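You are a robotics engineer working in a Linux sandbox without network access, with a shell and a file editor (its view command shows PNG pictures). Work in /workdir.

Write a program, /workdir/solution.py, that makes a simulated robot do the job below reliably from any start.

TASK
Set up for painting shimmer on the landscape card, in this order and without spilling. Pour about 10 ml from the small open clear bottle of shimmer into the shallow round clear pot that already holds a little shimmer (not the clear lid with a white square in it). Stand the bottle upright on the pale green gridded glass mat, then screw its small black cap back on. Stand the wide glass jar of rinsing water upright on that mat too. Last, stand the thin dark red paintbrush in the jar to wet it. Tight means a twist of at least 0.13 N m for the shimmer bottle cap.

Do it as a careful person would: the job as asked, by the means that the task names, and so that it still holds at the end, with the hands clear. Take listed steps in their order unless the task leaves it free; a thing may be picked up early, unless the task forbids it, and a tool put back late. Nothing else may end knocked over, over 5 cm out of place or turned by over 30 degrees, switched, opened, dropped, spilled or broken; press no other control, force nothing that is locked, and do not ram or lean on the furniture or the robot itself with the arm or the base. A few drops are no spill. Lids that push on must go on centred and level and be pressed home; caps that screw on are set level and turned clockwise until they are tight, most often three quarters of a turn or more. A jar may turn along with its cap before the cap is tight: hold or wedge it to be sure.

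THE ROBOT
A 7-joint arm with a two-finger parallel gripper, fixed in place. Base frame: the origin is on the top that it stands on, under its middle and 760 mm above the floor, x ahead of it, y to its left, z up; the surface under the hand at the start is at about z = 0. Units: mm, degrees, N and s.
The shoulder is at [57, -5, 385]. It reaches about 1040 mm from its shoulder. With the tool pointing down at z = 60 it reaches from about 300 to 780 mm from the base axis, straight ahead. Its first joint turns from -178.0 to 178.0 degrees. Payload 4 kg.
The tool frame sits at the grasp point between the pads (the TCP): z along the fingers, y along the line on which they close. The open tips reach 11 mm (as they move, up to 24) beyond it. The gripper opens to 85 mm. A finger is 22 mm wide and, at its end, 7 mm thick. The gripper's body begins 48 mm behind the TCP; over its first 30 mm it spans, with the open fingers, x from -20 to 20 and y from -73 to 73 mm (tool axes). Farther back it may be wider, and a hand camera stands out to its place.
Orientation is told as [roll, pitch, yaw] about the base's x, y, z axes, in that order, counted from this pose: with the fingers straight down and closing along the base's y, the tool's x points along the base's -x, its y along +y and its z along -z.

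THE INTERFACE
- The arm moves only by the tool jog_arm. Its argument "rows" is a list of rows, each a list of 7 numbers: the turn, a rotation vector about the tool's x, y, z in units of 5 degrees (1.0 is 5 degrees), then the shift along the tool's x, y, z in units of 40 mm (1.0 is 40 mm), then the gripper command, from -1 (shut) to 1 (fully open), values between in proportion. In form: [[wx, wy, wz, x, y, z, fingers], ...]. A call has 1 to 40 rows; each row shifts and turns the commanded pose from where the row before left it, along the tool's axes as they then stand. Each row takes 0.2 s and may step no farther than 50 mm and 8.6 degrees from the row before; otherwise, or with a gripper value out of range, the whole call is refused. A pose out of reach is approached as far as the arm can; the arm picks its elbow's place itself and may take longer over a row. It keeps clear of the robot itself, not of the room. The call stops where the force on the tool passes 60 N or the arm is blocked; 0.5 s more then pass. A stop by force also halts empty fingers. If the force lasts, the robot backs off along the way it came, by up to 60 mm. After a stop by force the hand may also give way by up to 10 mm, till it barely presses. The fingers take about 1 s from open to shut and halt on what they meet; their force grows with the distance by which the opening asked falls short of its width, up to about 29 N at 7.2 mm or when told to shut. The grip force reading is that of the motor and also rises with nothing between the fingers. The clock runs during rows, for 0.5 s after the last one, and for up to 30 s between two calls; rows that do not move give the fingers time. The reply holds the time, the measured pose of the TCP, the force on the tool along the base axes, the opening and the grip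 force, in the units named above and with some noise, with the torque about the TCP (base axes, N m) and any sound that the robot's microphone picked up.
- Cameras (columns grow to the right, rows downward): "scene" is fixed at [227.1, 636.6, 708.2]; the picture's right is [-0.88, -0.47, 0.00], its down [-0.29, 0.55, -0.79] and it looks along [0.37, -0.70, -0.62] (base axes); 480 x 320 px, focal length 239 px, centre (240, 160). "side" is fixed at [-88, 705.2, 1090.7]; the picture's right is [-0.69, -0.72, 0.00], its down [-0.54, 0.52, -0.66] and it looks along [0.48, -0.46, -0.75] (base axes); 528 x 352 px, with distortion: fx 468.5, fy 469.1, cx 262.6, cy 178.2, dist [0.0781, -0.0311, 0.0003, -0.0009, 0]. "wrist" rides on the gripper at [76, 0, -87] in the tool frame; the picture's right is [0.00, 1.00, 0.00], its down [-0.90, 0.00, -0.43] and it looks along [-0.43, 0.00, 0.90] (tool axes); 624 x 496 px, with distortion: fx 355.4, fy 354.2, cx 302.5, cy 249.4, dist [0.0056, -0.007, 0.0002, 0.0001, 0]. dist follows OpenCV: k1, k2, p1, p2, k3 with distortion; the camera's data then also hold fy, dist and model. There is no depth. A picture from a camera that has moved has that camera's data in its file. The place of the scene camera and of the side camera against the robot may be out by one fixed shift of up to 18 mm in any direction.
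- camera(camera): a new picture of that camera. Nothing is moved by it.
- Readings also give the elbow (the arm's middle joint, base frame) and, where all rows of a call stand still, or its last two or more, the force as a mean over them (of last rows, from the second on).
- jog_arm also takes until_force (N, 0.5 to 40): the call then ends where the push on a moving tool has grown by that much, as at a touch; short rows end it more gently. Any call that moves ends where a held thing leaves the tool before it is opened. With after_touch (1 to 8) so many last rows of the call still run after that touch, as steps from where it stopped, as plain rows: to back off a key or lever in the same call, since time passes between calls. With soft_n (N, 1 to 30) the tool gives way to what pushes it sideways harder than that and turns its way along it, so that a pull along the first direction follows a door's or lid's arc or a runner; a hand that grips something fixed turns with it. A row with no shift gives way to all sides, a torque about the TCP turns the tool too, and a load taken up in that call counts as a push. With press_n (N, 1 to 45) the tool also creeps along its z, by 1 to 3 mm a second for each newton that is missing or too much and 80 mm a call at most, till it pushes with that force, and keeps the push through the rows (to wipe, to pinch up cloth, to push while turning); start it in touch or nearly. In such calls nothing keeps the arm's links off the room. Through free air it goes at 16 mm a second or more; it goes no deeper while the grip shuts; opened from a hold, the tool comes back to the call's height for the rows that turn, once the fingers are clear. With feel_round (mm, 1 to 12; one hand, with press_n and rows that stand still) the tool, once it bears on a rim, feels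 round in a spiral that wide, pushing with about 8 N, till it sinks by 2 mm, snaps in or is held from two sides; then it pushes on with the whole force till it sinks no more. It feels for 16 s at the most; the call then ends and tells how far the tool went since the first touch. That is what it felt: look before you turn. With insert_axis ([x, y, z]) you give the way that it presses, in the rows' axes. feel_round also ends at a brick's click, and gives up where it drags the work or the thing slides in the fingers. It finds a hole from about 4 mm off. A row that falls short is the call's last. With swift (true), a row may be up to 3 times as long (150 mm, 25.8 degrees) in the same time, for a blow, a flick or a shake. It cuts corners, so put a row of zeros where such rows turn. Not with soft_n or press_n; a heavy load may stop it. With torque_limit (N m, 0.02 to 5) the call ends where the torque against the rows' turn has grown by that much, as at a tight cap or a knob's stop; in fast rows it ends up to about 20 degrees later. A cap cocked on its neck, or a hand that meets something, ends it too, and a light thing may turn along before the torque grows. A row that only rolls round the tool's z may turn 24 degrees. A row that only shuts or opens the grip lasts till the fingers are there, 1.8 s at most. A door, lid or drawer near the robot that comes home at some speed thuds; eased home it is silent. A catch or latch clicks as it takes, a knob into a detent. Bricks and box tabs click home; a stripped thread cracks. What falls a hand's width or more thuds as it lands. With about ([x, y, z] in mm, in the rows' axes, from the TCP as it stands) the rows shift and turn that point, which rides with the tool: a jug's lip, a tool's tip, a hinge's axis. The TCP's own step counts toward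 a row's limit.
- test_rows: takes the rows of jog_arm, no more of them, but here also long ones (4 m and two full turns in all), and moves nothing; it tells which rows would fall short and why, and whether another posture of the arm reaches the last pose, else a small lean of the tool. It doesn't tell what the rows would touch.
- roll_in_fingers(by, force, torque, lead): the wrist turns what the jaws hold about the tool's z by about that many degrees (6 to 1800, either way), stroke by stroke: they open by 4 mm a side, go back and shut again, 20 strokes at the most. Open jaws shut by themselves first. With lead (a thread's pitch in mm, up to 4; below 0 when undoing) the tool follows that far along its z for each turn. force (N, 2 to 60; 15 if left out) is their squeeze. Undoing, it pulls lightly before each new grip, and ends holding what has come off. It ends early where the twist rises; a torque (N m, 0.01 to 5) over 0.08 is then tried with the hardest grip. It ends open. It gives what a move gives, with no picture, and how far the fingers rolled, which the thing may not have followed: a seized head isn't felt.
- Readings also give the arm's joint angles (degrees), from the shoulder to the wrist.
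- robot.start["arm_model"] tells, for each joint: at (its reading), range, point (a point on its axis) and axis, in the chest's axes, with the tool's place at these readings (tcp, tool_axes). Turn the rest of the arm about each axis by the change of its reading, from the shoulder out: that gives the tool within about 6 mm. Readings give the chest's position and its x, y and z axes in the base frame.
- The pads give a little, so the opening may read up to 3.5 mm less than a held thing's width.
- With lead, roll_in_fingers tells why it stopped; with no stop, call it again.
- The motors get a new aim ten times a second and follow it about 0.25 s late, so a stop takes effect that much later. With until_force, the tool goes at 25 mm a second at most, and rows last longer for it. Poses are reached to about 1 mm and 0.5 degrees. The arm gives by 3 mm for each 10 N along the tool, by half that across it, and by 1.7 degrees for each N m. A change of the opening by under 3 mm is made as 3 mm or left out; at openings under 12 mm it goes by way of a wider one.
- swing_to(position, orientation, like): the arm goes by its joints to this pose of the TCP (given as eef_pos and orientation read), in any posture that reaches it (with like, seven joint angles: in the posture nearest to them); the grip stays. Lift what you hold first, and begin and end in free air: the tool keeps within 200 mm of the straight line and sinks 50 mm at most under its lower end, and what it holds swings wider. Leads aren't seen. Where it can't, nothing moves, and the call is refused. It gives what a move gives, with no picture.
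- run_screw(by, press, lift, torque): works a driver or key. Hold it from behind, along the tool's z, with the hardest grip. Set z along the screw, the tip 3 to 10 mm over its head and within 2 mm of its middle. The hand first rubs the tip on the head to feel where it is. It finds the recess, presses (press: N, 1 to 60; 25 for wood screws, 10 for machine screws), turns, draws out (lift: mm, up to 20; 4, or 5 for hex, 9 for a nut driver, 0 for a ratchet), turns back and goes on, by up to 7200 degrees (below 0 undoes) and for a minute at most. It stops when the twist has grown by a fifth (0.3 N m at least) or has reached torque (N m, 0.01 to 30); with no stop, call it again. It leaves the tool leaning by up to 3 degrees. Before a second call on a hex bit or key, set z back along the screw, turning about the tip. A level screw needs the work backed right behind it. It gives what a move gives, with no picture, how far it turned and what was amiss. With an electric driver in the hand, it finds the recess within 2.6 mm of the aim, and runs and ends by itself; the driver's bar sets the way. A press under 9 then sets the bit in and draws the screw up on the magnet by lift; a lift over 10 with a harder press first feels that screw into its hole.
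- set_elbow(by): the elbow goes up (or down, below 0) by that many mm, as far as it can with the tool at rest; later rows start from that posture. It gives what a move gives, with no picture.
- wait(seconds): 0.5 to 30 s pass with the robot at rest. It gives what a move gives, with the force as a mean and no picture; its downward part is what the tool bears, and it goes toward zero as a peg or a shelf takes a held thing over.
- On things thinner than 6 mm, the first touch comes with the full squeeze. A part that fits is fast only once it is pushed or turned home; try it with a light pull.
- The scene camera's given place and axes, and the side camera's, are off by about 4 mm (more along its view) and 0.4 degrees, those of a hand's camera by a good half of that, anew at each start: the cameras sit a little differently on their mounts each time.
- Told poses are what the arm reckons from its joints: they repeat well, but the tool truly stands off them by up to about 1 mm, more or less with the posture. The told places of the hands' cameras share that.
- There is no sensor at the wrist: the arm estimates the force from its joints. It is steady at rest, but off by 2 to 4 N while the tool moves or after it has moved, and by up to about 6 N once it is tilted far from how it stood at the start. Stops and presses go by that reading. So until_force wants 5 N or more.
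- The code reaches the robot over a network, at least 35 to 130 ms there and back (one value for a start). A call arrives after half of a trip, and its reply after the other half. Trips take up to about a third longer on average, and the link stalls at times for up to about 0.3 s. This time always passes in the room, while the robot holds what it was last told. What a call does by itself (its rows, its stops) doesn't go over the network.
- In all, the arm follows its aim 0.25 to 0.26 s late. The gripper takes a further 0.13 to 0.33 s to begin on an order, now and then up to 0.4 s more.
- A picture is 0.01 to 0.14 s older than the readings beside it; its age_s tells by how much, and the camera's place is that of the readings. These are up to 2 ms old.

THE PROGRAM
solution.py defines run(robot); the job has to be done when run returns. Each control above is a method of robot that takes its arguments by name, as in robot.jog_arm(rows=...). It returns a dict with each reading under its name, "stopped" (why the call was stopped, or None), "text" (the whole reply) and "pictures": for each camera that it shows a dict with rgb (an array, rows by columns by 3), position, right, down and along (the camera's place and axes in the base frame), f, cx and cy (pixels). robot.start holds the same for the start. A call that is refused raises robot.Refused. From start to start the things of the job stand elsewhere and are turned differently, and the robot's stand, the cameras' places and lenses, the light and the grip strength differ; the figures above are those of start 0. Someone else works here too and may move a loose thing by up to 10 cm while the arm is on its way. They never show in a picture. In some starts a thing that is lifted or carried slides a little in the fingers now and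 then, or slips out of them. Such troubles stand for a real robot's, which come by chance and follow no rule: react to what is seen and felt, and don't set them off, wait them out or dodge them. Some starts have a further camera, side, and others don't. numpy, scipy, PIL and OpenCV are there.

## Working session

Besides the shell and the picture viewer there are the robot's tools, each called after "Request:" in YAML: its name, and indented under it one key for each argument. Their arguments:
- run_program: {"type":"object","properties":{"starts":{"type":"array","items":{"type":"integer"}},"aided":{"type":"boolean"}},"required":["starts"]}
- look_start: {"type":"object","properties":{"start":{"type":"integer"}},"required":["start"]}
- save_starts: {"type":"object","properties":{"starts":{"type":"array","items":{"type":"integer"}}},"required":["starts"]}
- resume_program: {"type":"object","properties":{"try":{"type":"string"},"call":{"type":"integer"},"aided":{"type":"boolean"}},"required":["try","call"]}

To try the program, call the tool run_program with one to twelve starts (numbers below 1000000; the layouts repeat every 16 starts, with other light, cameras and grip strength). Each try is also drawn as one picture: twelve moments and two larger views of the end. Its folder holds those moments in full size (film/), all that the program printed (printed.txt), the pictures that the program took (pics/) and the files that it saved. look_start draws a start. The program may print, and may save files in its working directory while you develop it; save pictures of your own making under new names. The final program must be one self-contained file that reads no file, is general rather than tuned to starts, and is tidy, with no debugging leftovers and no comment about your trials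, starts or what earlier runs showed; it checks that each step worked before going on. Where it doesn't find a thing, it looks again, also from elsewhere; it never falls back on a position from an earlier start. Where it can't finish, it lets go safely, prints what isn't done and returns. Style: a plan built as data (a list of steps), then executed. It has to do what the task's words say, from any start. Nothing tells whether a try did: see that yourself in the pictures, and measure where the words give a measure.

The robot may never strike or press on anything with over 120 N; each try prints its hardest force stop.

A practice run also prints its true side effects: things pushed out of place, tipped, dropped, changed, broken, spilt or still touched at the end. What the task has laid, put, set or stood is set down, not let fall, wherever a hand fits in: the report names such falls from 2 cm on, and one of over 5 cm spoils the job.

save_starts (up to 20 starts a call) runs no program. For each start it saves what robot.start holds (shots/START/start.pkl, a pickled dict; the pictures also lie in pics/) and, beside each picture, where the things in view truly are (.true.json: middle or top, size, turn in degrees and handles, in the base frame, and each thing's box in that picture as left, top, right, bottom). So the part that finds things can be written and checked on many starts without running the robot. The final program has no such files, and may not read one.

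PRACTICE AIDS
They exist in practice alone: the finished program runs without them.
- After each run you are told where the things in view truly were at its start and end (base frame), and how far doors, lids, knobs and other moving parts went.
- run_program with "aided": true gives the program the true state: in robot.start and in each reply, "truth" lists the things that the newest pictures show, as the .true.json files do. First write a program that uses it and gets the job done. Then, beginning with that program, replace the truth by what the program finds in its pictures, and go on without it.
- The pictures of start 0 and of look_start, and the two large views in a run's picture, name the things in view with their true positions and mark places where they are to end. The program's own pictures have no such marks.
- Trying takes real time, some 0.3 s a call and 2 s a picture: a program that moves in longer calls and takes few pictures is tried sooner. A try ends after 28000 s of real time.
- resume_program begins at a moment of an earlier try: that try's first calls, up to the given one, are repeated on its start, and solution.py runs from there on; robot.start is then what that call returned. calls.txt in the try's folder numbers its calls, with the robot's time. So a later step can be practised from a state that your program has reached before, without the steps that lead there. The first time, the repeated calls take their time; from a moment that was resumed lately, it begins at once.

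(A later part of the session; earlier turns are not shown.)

Request:
run_program:
  starts: [200000,200017,200034,200051,200068,200085,200102,200119,200136,200153,200170,200187]

```text
start 200000: the program ran to its end; ended at 481 s after 216 calls; force stops 0; side effects: none; picture: runs/043_start200000/film.png
truly, at the start (base frame, mm): shimmer bottle middle [727.0, 102.0, 37.0], turned 4.0 degrees; clear shimmer pot middle [464.0, 205.0, 15.0], turned 30.0 degrees; glass craft mat middle [370.0, 111.0, 3.0], turned -45.0 degrees; rinsing jar middle [632.0, 445.0, 37.0], turned -133.0 degrees; fine red paintbrush middle [279.0, 144.0, 7.0], turned 4.0 degrees; sealed leaf stamp pack middle [508.0, 564.0, 390.0], turned -45.0 degrees; white mixing cup middle [559.0, 255.0, 20.0], turned -45.0 degrees; brush pot middle [499.0, 513.0, 48.0], turned -45.0 degrees; with love foam sticker middle [647.0, 336.0, 1.0], turned -42.0 degrees; peach pastel lid middle [289.0, 406.0, 12.0], turned 58.0 degrees; landscape card middle [415.0, 78.0, 7.0], turned -91.0 degrees; blue paintbrush middle [356.0, 455.0, 9.0], turned -45.0 degrees; white brush tray middle [371.0, 470.0, 7.0], turned -45.0 degrees; peach pastel pan middle [289.0, 406.0, 7.0], turned 58.0 degrees; yellow paintbrush middle [382.0, 481.0, 8.0], turned -45.0 degrees; get well foam sticker middle [668.0, 357.0, 1.0], turned -42.0 degrees
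truly, at the end (base frame, mm): shimmer bottle middle [390.0, 256.0, 42.0], turned -30.0 degrees; clear shimmer pot middle [464.0, 205.0, 15.0], turned 30.0 degrees; glass craft mat middle [370.0, 111.0, 3.0], turned -45.0 degrees; rinsing jar middle [534.0, 114.0, 42.0], turned 137.0 degrees; fine red paintbrush middle [553.0, 96.0, 78.0], turned 134.0 degrees; cloud stencil pack middle [527.0, -72.0, 4.0], turned -36.0 degrees; landscape card middle [415.0, 78.0, 7.0], turned -91.0 degrees; red rubber stamp strip middle [545.0, -83.0, 2.0], turned -54.0 degrees; clear pot lid middle [649.0, 37.0, 5.0], turned -179.0 degrees; small glaze swatch middle [650.0, 34.0, 3.0], turned -17.0 degrees; shimmer bottle cap middle [390.0, 256.0, 75.0], turned -109.0 degrees; white mixing cup middle [559.0, 255.0, 20.0], turned -45.0 degrees; navy card middle [608.0, -269.0, 0.0], turned 41.0 degrees; bead jar lid middle [810.0, 216.0, 44.0], turned -45.0 degrees; small bead dish middle [739.0, 272.0, 12.0], turned -45.0 degrees; with love foam sticker middle [647.0, 336.0, 1.0], turned -42.0 degrees
Done: look over the desk.
Done: pour about 10 ml of shimmer into the pot.
Done: stand the bottle on the mat.
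Done: set the cap on the bottle.
Done: screw the cap tight.
Done: stand the jar on the mat.
Done: stand the brush in the jar.

start 200017: the program ran to its end; ended at 430 s after 204 calls; force stops 0; side effects: none; picture: runs/043_start200017/film.png
truly, at the start (base frame, mm): shimmer bottle middle [549.0, 626.0, 37.0], turned -102.0 degrees; clear shimmer pot middle [468.0, 452.0, 15.0], turned 110.0 degrees; glass craft mat middle [333.0, 390.0, 3.0], turned 0.0 degrees; rinsing jar middle [285.0, 735.0, 37.0], turned 109.0 degrees; fine red paintbrush middle [211.0, 419.0, 7.0], turned 65.0 degrees; ochre pastel lid middle [73.0, 451.0, 12.0], turned 86.0 degrees; ochre pastel pan middle [73.0, 451.0, 7.0], turned 86.0 degrees; peach pastel lid middle [67.0, 542.0, 12.0], turned 103.0 degrees; peach pastel pan middle [67.0, 542.0, 7.0], turned 103.0 degrees; empty cellophane sleeve middle [1.0, 342.0, 1.0], its own corners [[-24.0, 269.0, 0.0], [58.0, 289.0, 1.0], [26.0, 415.0, 2.0], [-56.0, 395.0, 2.0]], 100% lying open; blue paintbrush middle [80.0, 623.0, 9.0], turned 0.0 degrees; white brush tray middle [80.0, 645.0, 7.0], turned 0.0 degrees; sealed leaf stamp pack middle [110.0, 808.0, 390.0], turned 0.0 degrees; yellow paintbrush middle [80.0, 660.0, 8.0], turned 0.0 degrees; landscape card middle [388.0, 398.0, 7.0], turned -46.0 degrees; white mixing cup middle [365.0, 625.0, 20.0], turned 0.0 degrees
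truly, at the end (base frame, mm): shimmer bottle middle [354.0, 515.0, 42.0], turned 26.0 degrees; clear shimmer pot middle [468.0, 452.0, 15.0], turned 110.0 degrees; glass craft mat middle [333.0, 390.0, 3.0], turned 0.0 degrees; rinsing jar middle [310.0, 316.0, 42.0], turned 109.0 degrees; fine red paintbrush middle [286.0, 320.0, 78.0], turned -9.0 degrees; landscape card middle [388.0, 398.0, 7.0], turned -46.0 degrees; shimmer bottle cap middle [354.0, 515.0, 75.0], turned -168.0 degrees; cloud stencil pack middle [574.0, 372.0, 4.0], turned 9.0 degrees; red rubber stamp strip middle [594.0, 377.0, 2.0], turned -9.0 degrees; ochre pastel lid middle [73.0, 451.0, 12.0], turned 86.0 degrees; ochre pastel pan middle [73.0, 451.0, 7.0], turned 86.0 degrees; empty cellophane sleeve middle [1.0, 342.0, 1.0], its own corners [[-24.0, 269.0, 0.0], [58.0, 289.0, 1.0], [26.0, 415.0, 2.0], [-56.0, 395.0, 2.0]], 100% lying open
Done: look over the desk.
Done: pour about 10 ml of shimmer into the pot.
Done: stand the bottle on the mat.
Done: set the cap on the bottle.
Done: screw the cap tight.
Done: stand the jar on the mat.
Done: stand the brush in the jar.

start 200034: the program ran to its end; ended at 426 s after 212 calls; force stops 0; side effects: none; picture: runs/043_start200034/film.png
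truly, at the start (base frame, mm): shimmer bottle middle [594.0, 583.0, 37.0], turned 79.0 degrees; clear shimmer pot middle [299.0, 437.0, 15.0], turned 49.0 degrees; glass craft mat middle [383.0, 290.0, 3.0], turned 0.0 degrees; rinsing jar middle [307.0, 658.0, 37.0], turned 72.0 degrees; fine red paintbrush middle [318.0, 165.0, 7.0], turned 170.0 degrees; sealed leaf stamp pack middle [160.0, 708.0, 390.0], turned 0.0 degrees; white mixing cup middle [415.0, 525.0, 20.0], turned 0.0 degrees; ochre pastel lid middle [123.0, 351.0, 12.0], turned 86.0 degrees; landscape card middle [438.0, 298.0, 7.0], turned -46.0 degrees; peach pastel lid middle [117.0, 442.0, 12.0], turned 103.0 degrees; ochre pastel pan middle [123.0, 351.0, 7.0], turned 86.0 degrees; peach pastel pan middle [117.0, 442.0, 7.0], turned 103.0 degrees; blue paintbrush middle [130.0, 523.0, 9.0], turned 0.0 degrees; white brush tray middle [130.0, 545.0, 7.0], turned 0.0 degrees; yellow paintbrush middle [130.0, 560.0, 8.0], turned 0.0 degrees; brush pot middle [190.0, 665.0, 48.0], turned 0.0 degrees
truly, at the end (base frame, mm): shimmer bottle middle [299.0, 348.0, 42.0], turned 32.0 degrees; clear shimmer pot middle [299.0, 437.0, 15.0], turned 49.0 degrees; glass craft mat middle [383.0, 290.0, 3.0], turned 0.0 degrees; rinsing jar middle [498.0, 407.0, 42.0], turned 33.0 degrees; fine red paintbrush middle [522.0, 399.0, 78.0], turned 162.0 degrees; landscape card middle [438.0, 298.0, 7.0], turned -46.0 degrees; shimmer bottle cap middle [299.0, 348.0, 75.0], turned 179.0 degrees; cloud stencil pack middle [624.0, 272.0, 4.0], turned 9.0 degrees; red rubber stamp strip middle [644.0, 277.0, 2.0], turned -9.0 degrees; clear pot lid middle [633.0, 435.0, 5.0], turned -134.0 degrees; small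 glaze swatch middle [636.0, 434.0, 3.0], turned 28.0 degrees; white mixing cup middle [415.0, 525.0, 20.0], turned 0.0 degrees; navy card middle [820.0, 190.0, 0.0], turned 86.0 degrees; with love foam sticker middle [420.0, 645.0, 1.0], turned 3.0 degrees; small bead dish middle [530.0, 665.0, 12.0], turned 0.0 degrees; bead jar lid middle [620.0, 675.0, 44.0], turned 0.0 degrees
Done: look over the desk.
Done: pour about 10 ml of shimmer into the pot.
Done: stand the bottle on the mat.
Done: set the cap on the bottle.
Done: screw the cap tight.
Done: stand the jar on the mat.
Done: stand the brush in the jar.

start 200051: the program ran to its end; ended at 404 s after 201 calls; force stops 0; side effects: none; picture: runs/043_start200051/film.png
truly, at the start (base frame, mm): shimmer bottle middle [489.0, 568.0, 37.0], turned 20.0 degrees; clear shimmer pot middle [508.0, 458.0, 15.0], turned 103.0 degrees; glass craft mat middle [383.0, 340.0, 3.0], turned 0.0 degrees; rinsing jar middle [306.0, 740.0, 37.0], turned 71.0 degrees; fine red paintbrush middle [292.0, 410.0, 7.0], turned -85.0 degrees; sealed leaf stamp pack middle [160.0, 758.0, 390.0], turned 0.0 degrees; peach pastel lid middle [117.0, 492.0, 12.0], turned 103.0 degrees; peach pastel pan middle [117.0, 492.0, 7.0], turned 103.0 degrees; ochre pastel lid middle [123.0, 401.0, 12.0], turned 86.0 degrees; blue paintbrush middle [130.0, 573.0, 9.0], turned 0.0 degrees; ochre pastel pan middle [123.0, 401.0, 7.0], turned 86.0 degrees; white brush tray middle [130.0, 595.0, 7.0], turned 0.0 degrees; yellow paintbrush middle [130.0, 610.0, 8.0], turned 0.0 degrees; black ink pad lid middle [-50.0, 585.0, 14.0], turned 3.0 degrees; brush pot middle [190.0, 715.0, 48.0], turned 0.0 degrees; black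 ink pad middle [-50.0, 585.0, 8.0], turned 3.0 degrees
truly, at the end (base frame, mm): shimmer bottle middle [420.0, 470.0, 42.0], turned -135.0 degrees; clear shimmer pot middle [508.0, 458.0, 15.0], turned 103.0 degrees; glass craft mat middle [383.0, 340.0, 3.0], turned 0.0 degrees; rinsing jar middle [357.0, 271.0, 42.0], turned 71.0 degrees; fine red paintbrush middle [375.0, 253.0, 78.0], turned 132.0 degrees; ochre pastel lid middle [123.0, 401.0, 12.0], turned 86.0 degrees; ochre pastel pan middle [123.0, 401.0, 7.0], turned 86.0 degrees; peach pastel lid middle [117.0, 492.0, 12.0], turned 103.0 degrees; peach pastel pan middle [117.0, 492.0, 7.0], turned 103.0 degrees; shimmer bottle cap middle [420.0, 469.0, 75.0], turned -107.0 degrees; blue paintbrush middle [130.0, 573.0, 9.0], turned 0.0 degrees; empty cellophane sleeve middle [51.0, 292.0, 1.0], its own corners [[26.0, 219.0, 0.0], [108.0, 239.0, 1.0], [76.0, 365.0, 2.0], [-6.0, 345.0, 2.0]], 100% lying open; white brush tray middle [130.0, 595.0, 7.0], turned 0.0 degrees; landscape card middle [438.0, 348.0, 7.0], turned -46.0 degrees; yellow paintbrush middle [130.0, 610.0, 8.0], turned 0.0 degrees; white mixing cup middle [415.0, 575.0, 20.0], turned 0.0 degrees
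Done: look over the desk.
Done: pour about 10 ml of shimmer into the pot.
Done: stand the bottle on the mat.
Done: set the cap on the bottle.
Done: screw the cap tight.
Done: stand the jar on the mat.
Done: stand the brush in the jar.

start 200068: the program ran to its end; ended at 549 s after 253 calls; force stops 0; side effects: none; picture: runs/043_start200068/film.png
truly, at the start (base frame, mm): shimmer bottle middle [578.0, 170.0, 37.0], turned 7.0 degrees; clear shimmer pot middle [379.0, 509.0, 15.0], turned -153.0 degrees; glass craft mat middle [290.0, 467.0, 3.0], turned -90.0 degrees; rinsing jar middle [574.0, 527.0, 37.0], turned -142.0 degrees; fine red paintbrush middle [317.0, 598.0, 7.0], turned 176.0 degrees; shimmer bottle cap middle [30.0, 350.0, 7.0], turned -90.0 degrees; landscape card middle [298.0, 412.0, 7.0], turned -136.0 degrees
truly, at the end (base frame, mm): shimmer bottle middle [422.0, 432.0, 42.0], turned -121.0 degrees; clear shimmer pot middle [379.0, 509.0, 15.0], turned -153.0 degrees; glass craft mat middle [290.0, 467.0, 3.0], turned -90.0 degrees; rinsing jar middle [221.0, 496.0, 42.0], turned -137.0 degrees; fine red paintbrush middle [246.0, 489.0, 78.0], turned 162.0 degrees; landscape card middle [298.0, 412.0, 7.0], turned -136.0 degrees; shimmer bottle cap middle [422.0, 432.0, 75.0], turned 138.0 degrees; cloud stencil pack middle [272.0, 226.0, 4.0], turned -81.0 degrees; red rubber stamp strip middle [277.0, 206.0, 2.0], turned -99.0 degrees; ochre pastel lid middle [351.0, 727.0, 12.0], turned -4.0 degrees; ochre pastel pan middle [351.0, 727.0, 7.0], turned -4.0 degrees; empty cellophane sleeve middle [242.0, 799.0, 1.0], its own corners [[169.0, 824.0, 0.0], [190.0, 742.0, 1.0], [316.0, 774.0, 2.0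], [295.0, 856.0, 2.0]], 100% lying open
Done: look over the desk.
Done: pour about 10 ml of shimmer into the pot.
Done: stand the bottle on the mat.
Done: set the cap on the bottle.
Done: screw the cap tight.
Setback: the rinsing jar is not firmly in the fingers.
Done: stand the jar on the mat.
Setback: the arm did not get through (stopped in row 16: the held thing left the tool; the commanded pose is now the measured one).
Done: stand the brush in the jar.

start 200085: the program ran to its end; ended at 550 s after 245 calls; force stops 0; side effects: none; picture: runs/043_start200085/film.png
truly, at the start (base frame, mm): shimmer bottle middle [619.0, 683.0, 37.0], turned -116.0 degrees; clear shimmer pot middle [190.0, 441.0, 15.0], turned -158.0 degrees; glass craft mat middle [283.0, 390.0, 3.0], turned 0.0 degrees; rinsing jar middle [209.0, 777.0, 37.0], turned -61.0 degrees; fine red paintbrush middle [235.0, 261.0, 7.0], turned -147.0 degrees; landscape card middle [338.0, 398.0, 7.0], turned -46.0 degrees; cloud stencil pack middle [524.0, 372.0, 4.0], turned 9.0 degrees; white mixing cup middle [315.0, 625.0, 20.0], turned 0.0 degrees; red rubber stamp strip middle [544.0, 377.0, 2.0], turned -9.0 degrees; clear pot lid middle [533.0, 535.0, 5.0], turned -134.0 degrees; small glaze swatch middle [536.0, 534.0, 3.0], turned 28.0 degrees; shimmer bottle cap middle [400.0, 130.0, 7.0], turned 0.0 degrees
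truly, at the end (base frame, mm): shimmer bottle middle [264.0, 485.0, 42.0], turned 169.0 degrees; clear shimmer pot middle [190.0, 441.0, 15.0], turned -158.0 degrees; glass craft mat middle [283.0, 390.0, 3.0], turned 0.0 degrees; rinsing jar middle [418.0, 442.0, 42.0], turned -101.0 degrees; fine red paintbrush middle [441.0, 453.0, 78.0], turned -158.0 degrees; shimmer bottle cap middle [264.0, 485.0, 75.0], turned -129.0 degrees; landscape card middle [338.0, 398.0, 7.0], turned -46.0 degrees; cloud stencil pack middle [524.0, 372.0, 4.0], turned 9.0 degrees; red rubber stamp strip middle [544.0, 377.0, 2.0], turned -9.0 degrees; clear pot lid middle [533.0, 535.0, 5.0], turned -134.0 degrees; small glaze swatch middle [536.0, 534.0, 3.0], turned 28.0 degrees; white mixing cup middle [315.0, 625.0, 20.0], turned 0.0 degrees; ochre pastel lid middle [23.0, 451.0, 12.0], turned 86.0 degrees; ochre pastel pan middle [23.0, 451.0, 7.0], turned 86.0 degrees; navy card middle [720.0, 290.0, 0.0], turned 86.0 degrees
Done: look over the desk.
Done: pour about 10 ml of shimmer into the pot.
Done: stand the bottle on the mat.
Done: set the cap on the bottle.
Done: screw the cap tight.
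Setback: the rinsing jar is not to be seen in its place.
Done: stand the jar on the mat.
Setback: the red paintbrush is not firmly in the fingers.
Done: stand the brush in the jar.

start 200102: the program ran to its end; ended at 577 s after 264 calls; force stops 0; side effects: none; picture: runs/043_start200102/film.png
truly, at the start (base frame, mm): shimmer bottle middle [501.0, 650.0, 37.0], turned -39.0 degrees; clear shimmer pot middle [125.0, 370.0, 15.0], turned 118.0 degrees; glass craft mat middle [233.0, 340.0, 3.0], turned 0.0 degrees; rinsing jar middle [151.0, 718.0, 37.0], turned 82.0 degrees; fine red paintbrush middle [277.0, 243.0, 7.0], turned -22.0 degrees; cloud stencil pack middle [474.0, 322.0, 4.0], turned 9.0 degrees; red rubber stamp strip middle [494.0, 327.0, 2.0], turned -9.0 degrees; landscape card middle [288.0, 348.0, 7.0], turned -46.0 degrees; clear pot lid middle [483.0, 485.0, 5.0], turned -134.0 degrees; small glaze swatch middle [486.0, 484.0, 3.0], turned 28.0 degrees; navy card middle [670.0, 240.0, 0.0], turned 86.0 degrees; shimmer bottle cap middle [350.0, 80.0, 7.0], turned 0.0 degrees; white mixing cup middle [265.0, 575.0, 20.0], turned 0.0 degrees
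truly, at the end (base frame, mm): shimmer bottle middle [186.0, 434.0, 42.0], turned -65.0 degrees; clear shimmer pot middle [125.0, 370.0, 15.0], turned 118.0 degrees; glass craft mat middle [233.0, 340.0, 3.0], turned 0.0 degrees; rinsing jar middle [344.0, 456.0, 42.0], turned 126.0 degrees; fine red paintbrush middle [323.0, 469.0, 78.0], turned -29.0 degrees; shimmer bottle cap middle [186.0, 434.0, 75.0], turned -108.0 degrees; landscape card middle [288.0, 348.0, 7.0], turned -46.0 degrees; cloud stencil pack middle [474.0, 322.0, 4.0], turned 9.0 degrees; white mixing cup middle [265.0, 575.0, 20.0], turned 0.0 degrees; red rubber stamp strip middle [494.0, 327.0, 2.0], turned -9.0 degrees; clear pot lid middle [483.0, 485.0, 5.0], turned -134.0 degrees; small glaze swatch middle [486.0, 484.0, 3.0], turned 28.0 degrees; ochre pastel lid middle [-27.0, 401.0, 12.0], turned 86.0 degrees; ochre pastel pan middle [-27.0, 401.0, 7.0], turned 86.0 degrees; with love foam sticker middle [270.0, 695.0, 1.0], turned 3.0 degrees; peach pastel lid middle [-33.0, 492.0, 12.0], turned 103.0 degrees
Done: look over the desk.
Setback: the shimmer bottle is not to be seen in its place.
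Done: pour about 10 ml of shimmer into the pot.
Done: stand the bottle on the mat.
Done: set the cap on the bottle.
Done: screw the cap tight.
Done: stand the jar on the mat.
Done: stand the brush in the jar.

start 200119: the program ran to its end; ended at 419 s after 208 calls; force stops 0; side effects: none; picture: runs/043_start200119/film.png
truly, at the start (base frame, mm): shimmer bottle middle [298.0, 684.0, 37.0], turned 168.0 degrees; clear shimmer pot middle [520.0, 266.0, 15.0], turned -47.0 degrees; glass craft mat middle [383.0, 390.0, 3.0], turned 0.0 degrees; rinsing jar middle [293.0, 769.0, 37.0], turned -80.0 degrees; fine red paintbrush middle [310.0, 337.0, 7.0], turned -83.0 degrees; landscape card middle [438.0, 398.0, 7.0], turned -46.0 degrees; shimmer bottle cap middle [500.0, 130.0, 7.0], turned 0.0 degrees; ochre pastel lid middle [123.0, 451.0, 12.0], turned 86.0 degrees; ochre pastel pan middle [123.0, 451.0, 7.0], turned 86.0 degrees; empty cellophane sleeve middle [51.0, 342.0, 1.0], its own corners [[26.0, 269.0, 0.0], [108.0, 289.0, 1.0], [76.0, 415.0, 2.0], [-6.0, 395.0, 2.0]], 100% lying open; cloud stencil pack middle [624.0, 372.0, 4.0], turned 9.0 degrees
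truly, at the end (base frame, mm): shimmer bottle middle [432.0, 262.0, 42.0], turned -46.0 degrees; clear shimmer pot middle [520.0, 266.0, 15.0], turned -47.0 degrees; glass craft mat middle [383.0, 390.0, 3.0], turned 0.0 degrees; rinsing jar middle [292.0, 508.0, 42.0], turned -39.0 degrees; fine red paintbrush middle [277.0, 528.0, 78.0], turned -55.0 degrees; ochre pastel lid middle [123.0, 451.0, 12.0], turned 86.0 degrees; ochre pastel pan middle [123.0, 451.0, 7.0], turned 86.0 degrees; peach pastel lid middle [117.0, 542.0, 12.0], turned 103.0 degrees; peach pastel pan middle [117.0, 542.0, 7.0], turned 103.0 degrees; blue paintbrush middle [130.0, 623.0, 9.0], turned 0.0 degrees; white brush tray middle [130.0, 645.0, 7.0], turned 0.0 degrees; empty cellophane sleeve middle [51.0, 342.0, 1.0], its own corners [[26.0, 269.0, 0.0], [108.0, 289.0, 1.0], [76.0, 415.0, 2.0], [-6.0, 395.0, 2.0]], 100% lying open; yellow paintbrush middle [130.0, 660.0, 8.0], turned 0.0 degrees; landscape card middle [438.0, 398.0, 7.0], turned -46.0 degrees; shimmer bottle cap middle [432.0, 262.0, 75.0], turned -133.0 degrees; white mixing cup middle [415.0, 625.0, 20.0], turned 0.0 degrees
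Done: look over the desk.
Done: pour about 10 ml of shimmer into the pot.
Done: stand the bottle on the mat.
Done: set the cap on the bottle.
Done: screw the cap tight.
Done: stand the jar on the mat.
Done: stand the brush in the jar.

start 200136: the program ran to its end; ended at 492 s after 217 calls; force stops 0; side effects: none; picture: runs/043_start200136/film.png
truly, at the start (base frame, mm): shimmer bottle middle [520.0, 579.0, 37.0], turned 93.0 degrees; clear shimmer pot middle [193.0, 440.0, 15.0], turned -108.0 degrees; glass craft mat middle [283.0, 290.0, 3.0], turned 0.0 degrees; rinsing jar middle [223.0, 561.0, 37.0], turned 84.0 degrees; fine red paintbrush middle [252.0, 176.0, 7.0], turned -143.0 degrees; shimmer bottle cap middle [400.0, 30.0, 7.0], turned 0.0 degrees; cloud stencil pack middle [524.0, 272.0, 4.0], turned 9.0 degrees; red rubber stamp strip middle [544.0, 277.0, 2.0], turned -9.0 degrees; landscape card middle [338.0, 298.0, 7.0], turned -46.0 degrees; navy card middle [720.0, 190.0, 0.0], turned 86.0 degrees; clear pot lid middle [533.0, 435.0, 5.0], turned -134.0 degrees; small glaze swatch middle [536.0, 434.0, 3.0], turned 28.0 degrees
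truly, at the end (base frame, mm): shimmer bottle middle [236.0, 367.0, 42.0], turned -31.0 degrees; clear shimmer pot middle [193.0, 440.0, 15.0], turned -108.0 degrees; glass craft mat middle [283.0, 290.0, 3.0], turned 0.0 degrees; rinsing jar middle [394.0, 406.0, 42.0], turned 84.0 degrees; fine red paintbrush middle [417.0, 416.0, 78.0], turned -159.0 degrees; shimmer bottle cap middle [236.0, 367.0, 75.0], turned 75.0 degrees; landscape card middle [338.0, 298.0, 7.0], turned -46.0 degrees; cloud stencil pack middle [524.0, 272.0, 4.0], turned 9.0 degrees; red rubber stamp strip middle [544.0, 277.0, 2.0], turned -9.0 degrees; clear pot lid middle [533.0, 435.0, 5.0], turned -134.0 degrees; small glaze swatch middle [536.0, 434.0, 3.0], turned 28.0 degrees; white mixing cup middle [315.0, 525.0, 20.0], turned 0.0 degrees; navy card middle [720.0, 190.0, 0.0], turned 86.0 degrees; with love foam sticker middle [320.0, 645.0, 1.0], turned 3.0 degrees; small bead dish middle [430.0, 665.0, 12.0], turned 0.0 degrees; bead jar lid middle [520.0, 675.0, 44.0], turned 0.0 degrees
Done: look over the desk.
Done: pour about 10 ml of shimmer into the pot.
Done: stand the bottle on the mat.
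Done: set the cap on the bottle.
Done: screw the cap tight.
Done: stand the jar on the mat.
Done: stand the brush in the jar.

start 200153: the program ran to its end; ended at 428 s after 208 calls; force stops 0; side effects: none; picture: runs/043_start200153/film.png
truly, at the start (base frame, mm): shimmer bottle middle [342.0, 511.0, 37.0], turned 94.0 degrees; clear shimmer pot middle [520.0, 210.0, 15.0], turned -48.0 degrees; glass craft mat middle [383.0, 290.0, 3.0], turned 0.0 degrees; rinsing jar middle [337.0, 646.0, 37.0], turned 95.0 degrees; fine red paintbrush middle [295.0, 243.0, 7.0], turned 47.0 degrees; sealed leaf stamp pack middle [160.0, 708.0, 390.0], turned 0.0 degrees; ochre pastel lid middle [123.0, 351.0, 12.0], turned 86.0 degrees; peach pastel lid middle [117.0, 442.0, 12.0], turned 103.0 degrees; ochre pastel pan middle [123.0, 351.0, 7.0], turned 86.0 degrees; peach pastel pan middle [117.0, 442.0, 7.0], turned 103.0 degrees; blue paintbrush middle [130.0, 523.0, 9.0], turned 0.0 degrees; white mixing cup middle [415.0, 525.0, 20.0], turned 0.0 degrees; landscape card middle [438.0, 298.0, 7.0], turned -46.0 degrees; white brush tray middle [130.0, 545.0, 7.0], turned 0.0 degrees; yellow paintbrush middle [130.0, 560.0, 8.0], turned 0.0 degrees; brush pot middle [190.0, 665.0, 48.0], turned 0.0 degrees
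truly, at the end (base frame, mm): shimmer bottle middle [433.0, 178.0, 42.0], turned -70.0 degrees; clear shimmer pot middle [520.0, 210.0, 15.0], turned -47.0 degrees; glass craft mat middle [383.0, 290.0, 3.0], turned 0.0 degrees; rinsing jar middle [336.0, 406.0, 42.0], turned 96.0 degrees; fine red paintbrush middle [315.0, 420.0, 78.0], turned -33.0 degrees; shimmer bottle cap middle [433.0, 178.0, 75.0], turned -135.0 degrees; landscape card middle [438.0, 298.0, 7.0], turned -46.0 degrees; ochre pastel lid middle [123.0, 351.0, 12.0], turned 86.0 degrees; ochre pastel pan middle [123.0, 351.0, 7.0], turned 86.0 degrees; peach pastel lid middle [117.0, 442.0, 12.0], turned 103.0 degrees; peach pastel pan middle [117.0, 442.0, 7.0], turned 103.0 degrees; white mixing cup middle [415.0, 525.0, 20.0], turned 0.0 degrees; empty cellophane sleeve middle [51.0, 242.0, 1.0], its own corners [[26.0, 169.0, 0.0], [108.0, 189.0, 1.0], [76.0, 315.0, 2.0], [-6.0, 295.0, 2.0]], 100% lying open; blue paintbrush middle [130.0, 523.0, 9.0], turned 0.0 degrees; white brush tray middle [130.0, 545.0, 7.0], turned 0.0 degrees; yellow paintbrush middle [130.0, 560.0, 8.0], turned 0.0 degrees
Done: look over the desk.
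Done: pour about 10 ml of shimmer into the pot.
Done: stand the bottle on the mat.
Done: set the cap on the bottle.
Done: screw the cap tight.
Done: stand the jar on the mat.
Done: stand the brush in the jar.

start 200170: the program ran to its end; ended at 524 s after 271 calls; force stops 0; side effects: none; picture: runs/043_start200170/film.png
truly, at the start (base frame, mm): shimmer bottle middle [678.0, 511.0, 37.0], turned 167.0 degrees; clear shimmer pot middle [432.0, 184.0, 15.0], turned 109.0 degrees; glass craft mat middle [333.0, 290.0, 3.0], turned 0.0 degrees; rinsing jar middle [270.0, 643.0, 37.0], turned -34.0 degrees; fine red paintbrush middle [290.0, 159.0, 7.0], turned 18.0 degrees; sealed leaf stamp pack middle [110.0, 708.0, 390.0], turned 0.0 degrees; white mixing cup middle [365.0, 525.0, 20.0], turned 0.0 degrees; peach pastel lid middle [67.0, 442.0, 12.0], turned 103.0 degrees; ochre pastel lid middle [73.0, 351.0, 12.0], turned 86.0 degrees; peach pastel pan middle [67.0, 442.0, 7.0], turned 103.0 degrees; ochre pastel pan middle [73.0, 351.0, 7.0], turned 86.0 degrees; landscape card middle [388.0, 298.0, 7.0], turned -46.0 degrees; blue paintbrush middle [80.0, 523.0, 9.0], turned 0.0 degrees; white brush tray middle [80.0, 545.0, 7.0], turned 0.0 degrees; yellow paintbrush middle [80.0, 560.0, 8.0], turned 0.0 degrees; brush pot middle [140.0, 665.0, 48.0], turned 0.0 degrees
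truly, at the end (base frame, mm): shimmer bottle middle [468.0, 355.0, 42.0], turned -20.0 degrees; clear shimmer pot middle [432.0, 184.0, 15.0], turned 109.0 degrees; glass craft mat middle [333.0, 290.0, 3.0], turned 0.0 degrees; rinsing jar middle [271.0, 407.0, 42.0], turned 6.0 degrees; fine red paintbrush middle [248.0, 419.0, 78.0], turned -26.0 degrees; landscape card middle [388.0, 299.0, 7.0], turned -46.0 degrees; shimmer bottle cap middle [468.0, 355.0, 75.0], turned -65.0 degrees; ochre pastel lid middle [73.0, 351.0, 12.0], turned 86.0 degrees; ochre pastel pan middle [73.0, 351.0, 7.0], turned 86.0 degrees; peach pastel lid middle [67.0, 442.0, 12.0], turned 103.0 degrees; peach pastel pan middle [67.0, 442.0, 7.0], turned 103.0 degrees; white mixing cup middle [365.0, 525.0, 20.0], turned 0.0 degrees; empty cellophane sleeve middle [1.0, 242.0, 1.0], its own corners [[-24.0, 169.0, 0.0], [58.0, 189.0, 1.0], [26.0, 315.0, 2.0], [-56.0, 295.0, 2.0]], 100% lying open; blue paintbrush middle [80.0, 523.0, 9.0], turned 0.0 degrees; white brush tray middle [80.0, 545.0, 7.0], turned 0.0 degrees; yellow paintbrush middle [80.0, 560.0, 8.0], turned 0.0 degrees
truly, parts that move: heat tool switch slides from 0 (shut) to 12 (open) mm: 0 at the start, 0 to 0 on the way, 0 at the end
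Done: look over the desk.
Setback: the shimmer bottle is not firmly in the fingers.
Setback: the bottle has slid in the fingers.
Done: pour about 10 ml of shimmer into the pot.
Done: stand the bottle on the mat.
Done: set the cap on the bottle.
Done: screw the cap tight.
Done: stand the jar on the mat.
Done: stand the brush in the jar.

start 200187: the program ran to its end; ended at 441 s after 210 calls; force stops 0; side effects: none; picture: runs/043_start200187/film.png
truly, at the start (base frame, mm): shimmer bottle middle [475.0, 560.0, 37.0], turned 8.0 degrees; clear shimmer pot middle [143.0, 409.0, 15.0], turned 157.0 degrees; glass craft mat middle [283.0, 290.0, 3.0], turned 0.0 degrees; rinsing jar middle [214.0, 607.0, 37.0], turned -158.0 degrees; fine red paintbrush middle [226.0, 191.0, 7.0], turned 148.0 degrees; white mixing cup middle [315.0, 525.0, 20.0], turned 0.0 degrees; landscape card middle [338.0, 298.0, 7.0], turned -46.0 degrees; clear pot lid middle [533.0, 435.0, 5.0], turned -134.0 degrees; small glaze swatch middle [536.0, 434.0, 3.0], turned 28.0 degrees; with love foam sticker middle [320.0, 645.0, 1.0], turned 3.0 degrees; get well foam sticker middle [320.0, 675.0, 1.0], turned 3.0 degrees; sticker backing sheet middle [320.0, 675.0, 0.0], turned 3.0 degrees; cloud stencil pack middle [524.0, 272.0, 4.0], turned 9.0 degrees; small bead dish middle [430.0, 665.0, 12.0], turned 0.0 degrees; sealed leaf stamp pack middle [60.0, 708.0, 390.0], turned 0.0 degrees; bead jar lid middle [520.0, 675.0, 44.0], turned 0.0 degrees
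truly, at the end (base frame, mm): shimmer bottle middle [232.0, 393.0, 42.0], turned -64.0 degrees; clear shimmer pot middle [143.0, 409.0, 15.0], turned 157.0 degrees; glass craft mat middle [283.0, 290.0, 3.0], turned 0.0 degrees; rinsing jar middle [396.0, 406.0, 42.0], turned 162.0 degrees; fine red paintbrush middle [419.0, 415.0, 78.0], turned -158.0 degrees; shimmer bottle cap middle [232.0, 393.0, 75.0], turned 73.0 degrees; landscape card middle [338.0, 298.0, 7.0], turned -46.0 degrees; cloud stencil pack middle [524.0, 272.0, 4.0], turned 9.0 degrees; red rubber stamp strip middle [544.0, 277.0, 2.0], turned -9.0 degrees; clear pot lid middle [533.0, 435.0, 5.0], turned -134.0 degrees; small glaze swatch middle [536.0, 434.0, 3.0], turned 28.0 degrees; white mixing cup middle [315.0, 525.0, 20.0], turned 0.0 degrees; with love foam sticker middle [320.0, 645.0, 1.0], turned 3.0 degrees; ochre pastel lid middle [23.0, 351.0, 12.0], turned 86.0 degrees; small bead dish middle [430.0, 665.0, 12.0], turned 0.0 degrees; ochre pastel pan middle [23.0, 351.0, 7.0], turned 86.0 degrees
Done: look over the desk.
Done: pour about 10 ml of shimmer into the pot.
Done: stand the bottle on the mat.
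Done: set the cap on the bottle.
Done: screw the cap tight.
Done: stand the jar on the mat.
Done: stand the brush in the jar.
```

```bash
cd /workdir && cat t_dose.py; ls runs/043_start200170/pics | head -20; cat runs/043_start200170/pics/*_wrist.json | head -c 700; grep -n "def liquid_level" -A40 src/e_spot.py; sed -n 1,70p src/b_shots.py
```

```text
import glob,re,numpy as np
R=[]
for d in sorted(glob.glob('runs/0[23]*_start*')):
    try: s=open(d+'/log.txt').read()
    except: continue
    ev=re.findall(r'NOTE (level|tilt) ([\d.]+) (?:poured )?([-\d.]+)|\'seconds\': ([\d.]+)\}',s)
    l0=None;t=None;k=0;w=0
    for kind,a,b,sec in ev:
        if sec and t and not w: w=float(sec)
        elif kind=='level':
            if t and l0: R.append((int(d[5:8]),int(d.split('start')[1]),k,l0,t,float(a),w)); k+=1
            l0=float(a); t=None; w=0
        elif kind=='tilt': t=float(b)
R=np.array(R); np.save('tmp/dose.npy',R)
for run in np.unique(R[:,0]):
    r=R[(R[:,0]==run)&(R[:,2]==0)]
    if len(r)>3:
        p=np.polyfit(r[:,4]-82.5,r[:,5],1); print(int(run),len(r),'wait',set(r[:,6]),'slope,at82.5',p.round(2),'sd',np.std(r[:,5]-np.polyval(p,r[:,4]-82.5)).round(2),'tilts',r[:,4].min(),r[:,4].max())
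r=R[(R[:,2]==0)&(R[:,0]>=25)]
p=np.polyfit(r[:,4]-82.5,r[:,5],1); print(len(r),p,np.std(r[:,5]-np.polyval(p,r[:,4]-82.5)))
for lo in np.arange(77,88,1.0):
    q=r[(r[:,4]>=lo)&(r[:,4]<lo+1)]
    if len(q): print(lo,len(q),q[:,4].mean().round(2),q[:,5].mean().round(2),q[:,5].std().round(2),'L0',q[:,3].mean().round(1))
000_scene.json
000_scene.png
000_side.json
000_side.png
000_wrist.json
000_wrist.png
003_wrist.json
003_wrist.png
010_wrist.json
010_wrist.png
013_wrist.json
013_wrist.png
017_wrist.json
017_wrist.png
020_wrist.json
020_wrist.png
026_wrist.json
026_wrist.png
029_wrist.json
029_wrist.png
{"position": [171.0, 419.8, 439.0], "right": [0.0006, 1.0, 0.0006], "down": [0.9023, -0.0008, 0.4311], "along": [0.4311, 0.0003, -0.9023], "f": 355.4, "cx": 302.5, "cy": 249.4, "fy": 354.2, "dist": [0.0056, -0.007, 0.0002, 0.0001, 0], "model": "radial", "age_s": 0.055}{"position": [270.6, 403.1, 380.0], "right": [0.9005, 0.4348, 0.0021], "down": [0.3654, -0.7594, 0.5382], "along": [0.2356, -0.484, -0.8427], "f": 355.4, "cx": 302.5, "cy": 249.4, "fy": 354.2, "dist": [0.0056, -0.007, 0.0002, 0.0001, 0], "model": "radial", "age_s": 0.052}{"position": [276.4, 225.2, 294.0], "right": [-0.7225, 0.6913, -0.001], "down": [0.6106, 0.639, 0.4679], "along": [0.3242, 0.3375, -0.8838], "f": 355.4, "cx": 172:def liquid_level(shots, foot):
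173-    """The height of the shimmer in the standing bottle, or None.
174-
175-    It is read where the pale surface meets the far wall, against the dark line round the top of the label.
176-    """
177-    heights, total = np.arange(8.0, 52.0, 0.1), 0.0
178-    for shot in shots:
179-        def wall(radius, zs):
180-            ring = radius * along(heading_of(foot - shot.eye) + np.linspace(-60, 60, 40))
181-            return shot.sample(foot + zs[:, None, None] * UP + ring, blurred(shot.tones, 0.7))[0]
182-
183-        offsets = np.arange(-6.0, 6.0, 0.1)
184-        label = wall(-BOTTLE_RADIUS, LABEL_LINE + offsets)[..., 0]
185-        line = np.tanh((ndimage.grey_closing(label, (35, 1)) - label) / 0.25).mean(1) * np.exp(-offsets ** 2 / 18)
186-        tones = wall(BORE, heights + offsets[line.argmax()])
187-        tones[..., 0] = np.minimum(tones[..., 0], np.median(tones[:150, 10:30, 0]) + 0.15)
188-        brighter, greener, _ = np.moveaxis(20 * ndimage.gaussian_filter1d(tones, 8, 0, order=1), 2, 0)
189-        total += (np.tanh(np.maximum(-brighter, 0) / 0.25) + np.tanh(np.maximum(greener, 0) / 0.06) / 2).mean(1) / len(shots)
190-    peaks = (total == ndimage.maximum_filter1d(total, 41)) & (total > max(0.35, 0.7 * total.max()))
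191-    if not peaks.any():
192-        return None
193-    near = np.abs(heights - heights[peaks][0]) < 2.5
194-    return np.average(heights, weights=near * np.maximum(total - 0.7 * total[peaks][0], 0))
195-
196-
197-def neck_moved(before, after, grasp):
198-    """How much better a shift of the held bottle's mouth against the hand explains two pictures than no shift does."""
199-    slides = np.stack(np.meshgrid(np.arange(-12.0, 12.1, 0.5), 0.0, np.arange(-28.0, 12.1)), -1).reshape(-1, 3)
200-    mouth = np.arange(6.5, 12.0, 0.15)[:, None, None] * along(np.linspace(60, 300, 30)) + BOTTLE_HEIGHT * UP
201-
202-    def edges(shot, slides):
203-        points = placed(shot.tool @ grasp, mouth.reshape(-1, 3) + slides[:, None])
204-        tones, _ = shot.sample(points, blurred(shot.tones[..., 0], 0.8))
205-        steps = np.tanh(np.abs(np.gradient(tones.reshape(len(slides), *mouth.shape[:2]), axis=1)) / 0.03)
206-        return unit((steps - steps.mean(1, keepdims=True)).reshape(len(slides), -1) + 1e-9)
207-
208-    likeness = edges(after, slides) @ edges(before, np.zeros((1, 3)))[0]
209-    slight = (np.abs(slides) <= [1.5, 0.0, 2.0]).all(1)
210-    DEBUG.append((slides[likeness.argmax()], likeness[slight].max(), likeness[~slight].max()))
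211-    return likeness[~slight].max() - likeness[slight].max()
212-
# ---------------------------------------------------------------- pictures

MAT_SIDE, MAT_TOP = 356.0, 5.0
LENS = np.array([76.0, 0.0, -87.0])
LENS_TILT = 25.4


def lattice(centre, half, cell, z=0.0):
    """A level square grid of points; rows run along y and columns along x."""
    ticks = cell * np.arange(-round(half / cell), round(half / cell) + 1)
    x, y = np.meshgrid(centre[0] + ticks, centre[1] + ticks)
    return np.dstack([x, y, np.full_like(x, z)])


def blurred(image, sigma):
    return cv2.GaussianBlur(np.asarray(image, np.float32), (0, 0), sigma)


def disc(radius):
    return cv2.getStructuringElement(cv2.MORPH_ELLIPSE, (2 * round(radius) + 1,) * 2)


class Shot:
    """A picture with its camera. `tones` holds log brightness, green over red, and green over blue."""

    def __init__(self, picture, tool=None, gap=None):
        self.rgb = np.ascontiguousarray(picture["rgb"])
        self.told = frame(picture["position"], np.column_stack([picture[k] for k in ("right", "down", "along")]))
        if tool is not None:
            self.told[:3, 3] = placed(tool, LENS)
        self.camera, self.tool = self.told, tool
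        self.focal = np.array([picture["f"], picture.get("fy", picture["f"])])
        self.middle = np.array([picture["cx"], picture["cy"]])
        self.dist = np.array(picture.get("dist", np.zeros(5)), float)
        red, green, blue = np.log(self.rgb.astype(np.float32) + 6).transpose(2, 0, 1)
        self.tones = np.dstack([(red + green + blue) / 3, green - red, green - blue])
        self.clear = np.ones(self.rgb.shape[:2], np.uint8)
        if tool is not None:
            for box in hand_boxes(gap)[:5]:
                self.hide(placed(tool, np.stack(np.meshgrid(*(box + [-3, 3])), -1).reshape(-1, 3)))

    @property
    def eye(self):
        return self.camera[:3, 3]

    def hide(self, points):
        """Leaves out the part of the picture that these points enclose."""
        seen = (points - self.eye) @ self.camera[:3, :3]
        pixels = seen[:, :2] / np.maximum(seen[:, 2:], 2.0) * self.focal + self.middle
        cv2.fillConvexPoly(self.clear, cv2.convexHull(pixels.astype(np.int32)), 0)

    def sight(self, pixel):
        """The line of sight through a pixel, in the camera's axes."""
        bent = (np.asarray(pixel) - self.middle) / self.focal
        return unit(np.r_[cv2.undistortPoints(bent.reshape(1, 1, 2), np.eye(3), self.dist).ravel(), 1.0])

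    def project(self, points):
        seen = (points - self.eye) @ self.camera[:3, :3]
        x, y = np.moveaxis(seen[..., :2] / np.maximum(seen[..., 2:], 1e-3), -1, 0)
        rr = np.minimum(x * x + y * y, 3.0)
        k1, k2, p1, p2, k3 = self.dist
        gain = 1 + rr * (k1 + rr * (k2 + rr * k3))
        bent = np.stack([x * gain + 2 * p1 * x * y + p2 * (rr + 2 * x * x),
                         y * gain + 2 * p2 * x * y + p1 * (rr + 2 * y * y)], -1)
        return np.where((rr < 3.0)[..., None], bent * self.focal + self.middle, -99.0)

    def sample(self, points, image=None):
        """The tones (or another image) at a 2D array of points, and which of them are in view."""
        pixels = self.project(points).astype(np.float32)
        values = cv2.remap(self.tones if image is None else image, pixels, None, cv2.INTER_LINEAR,
```

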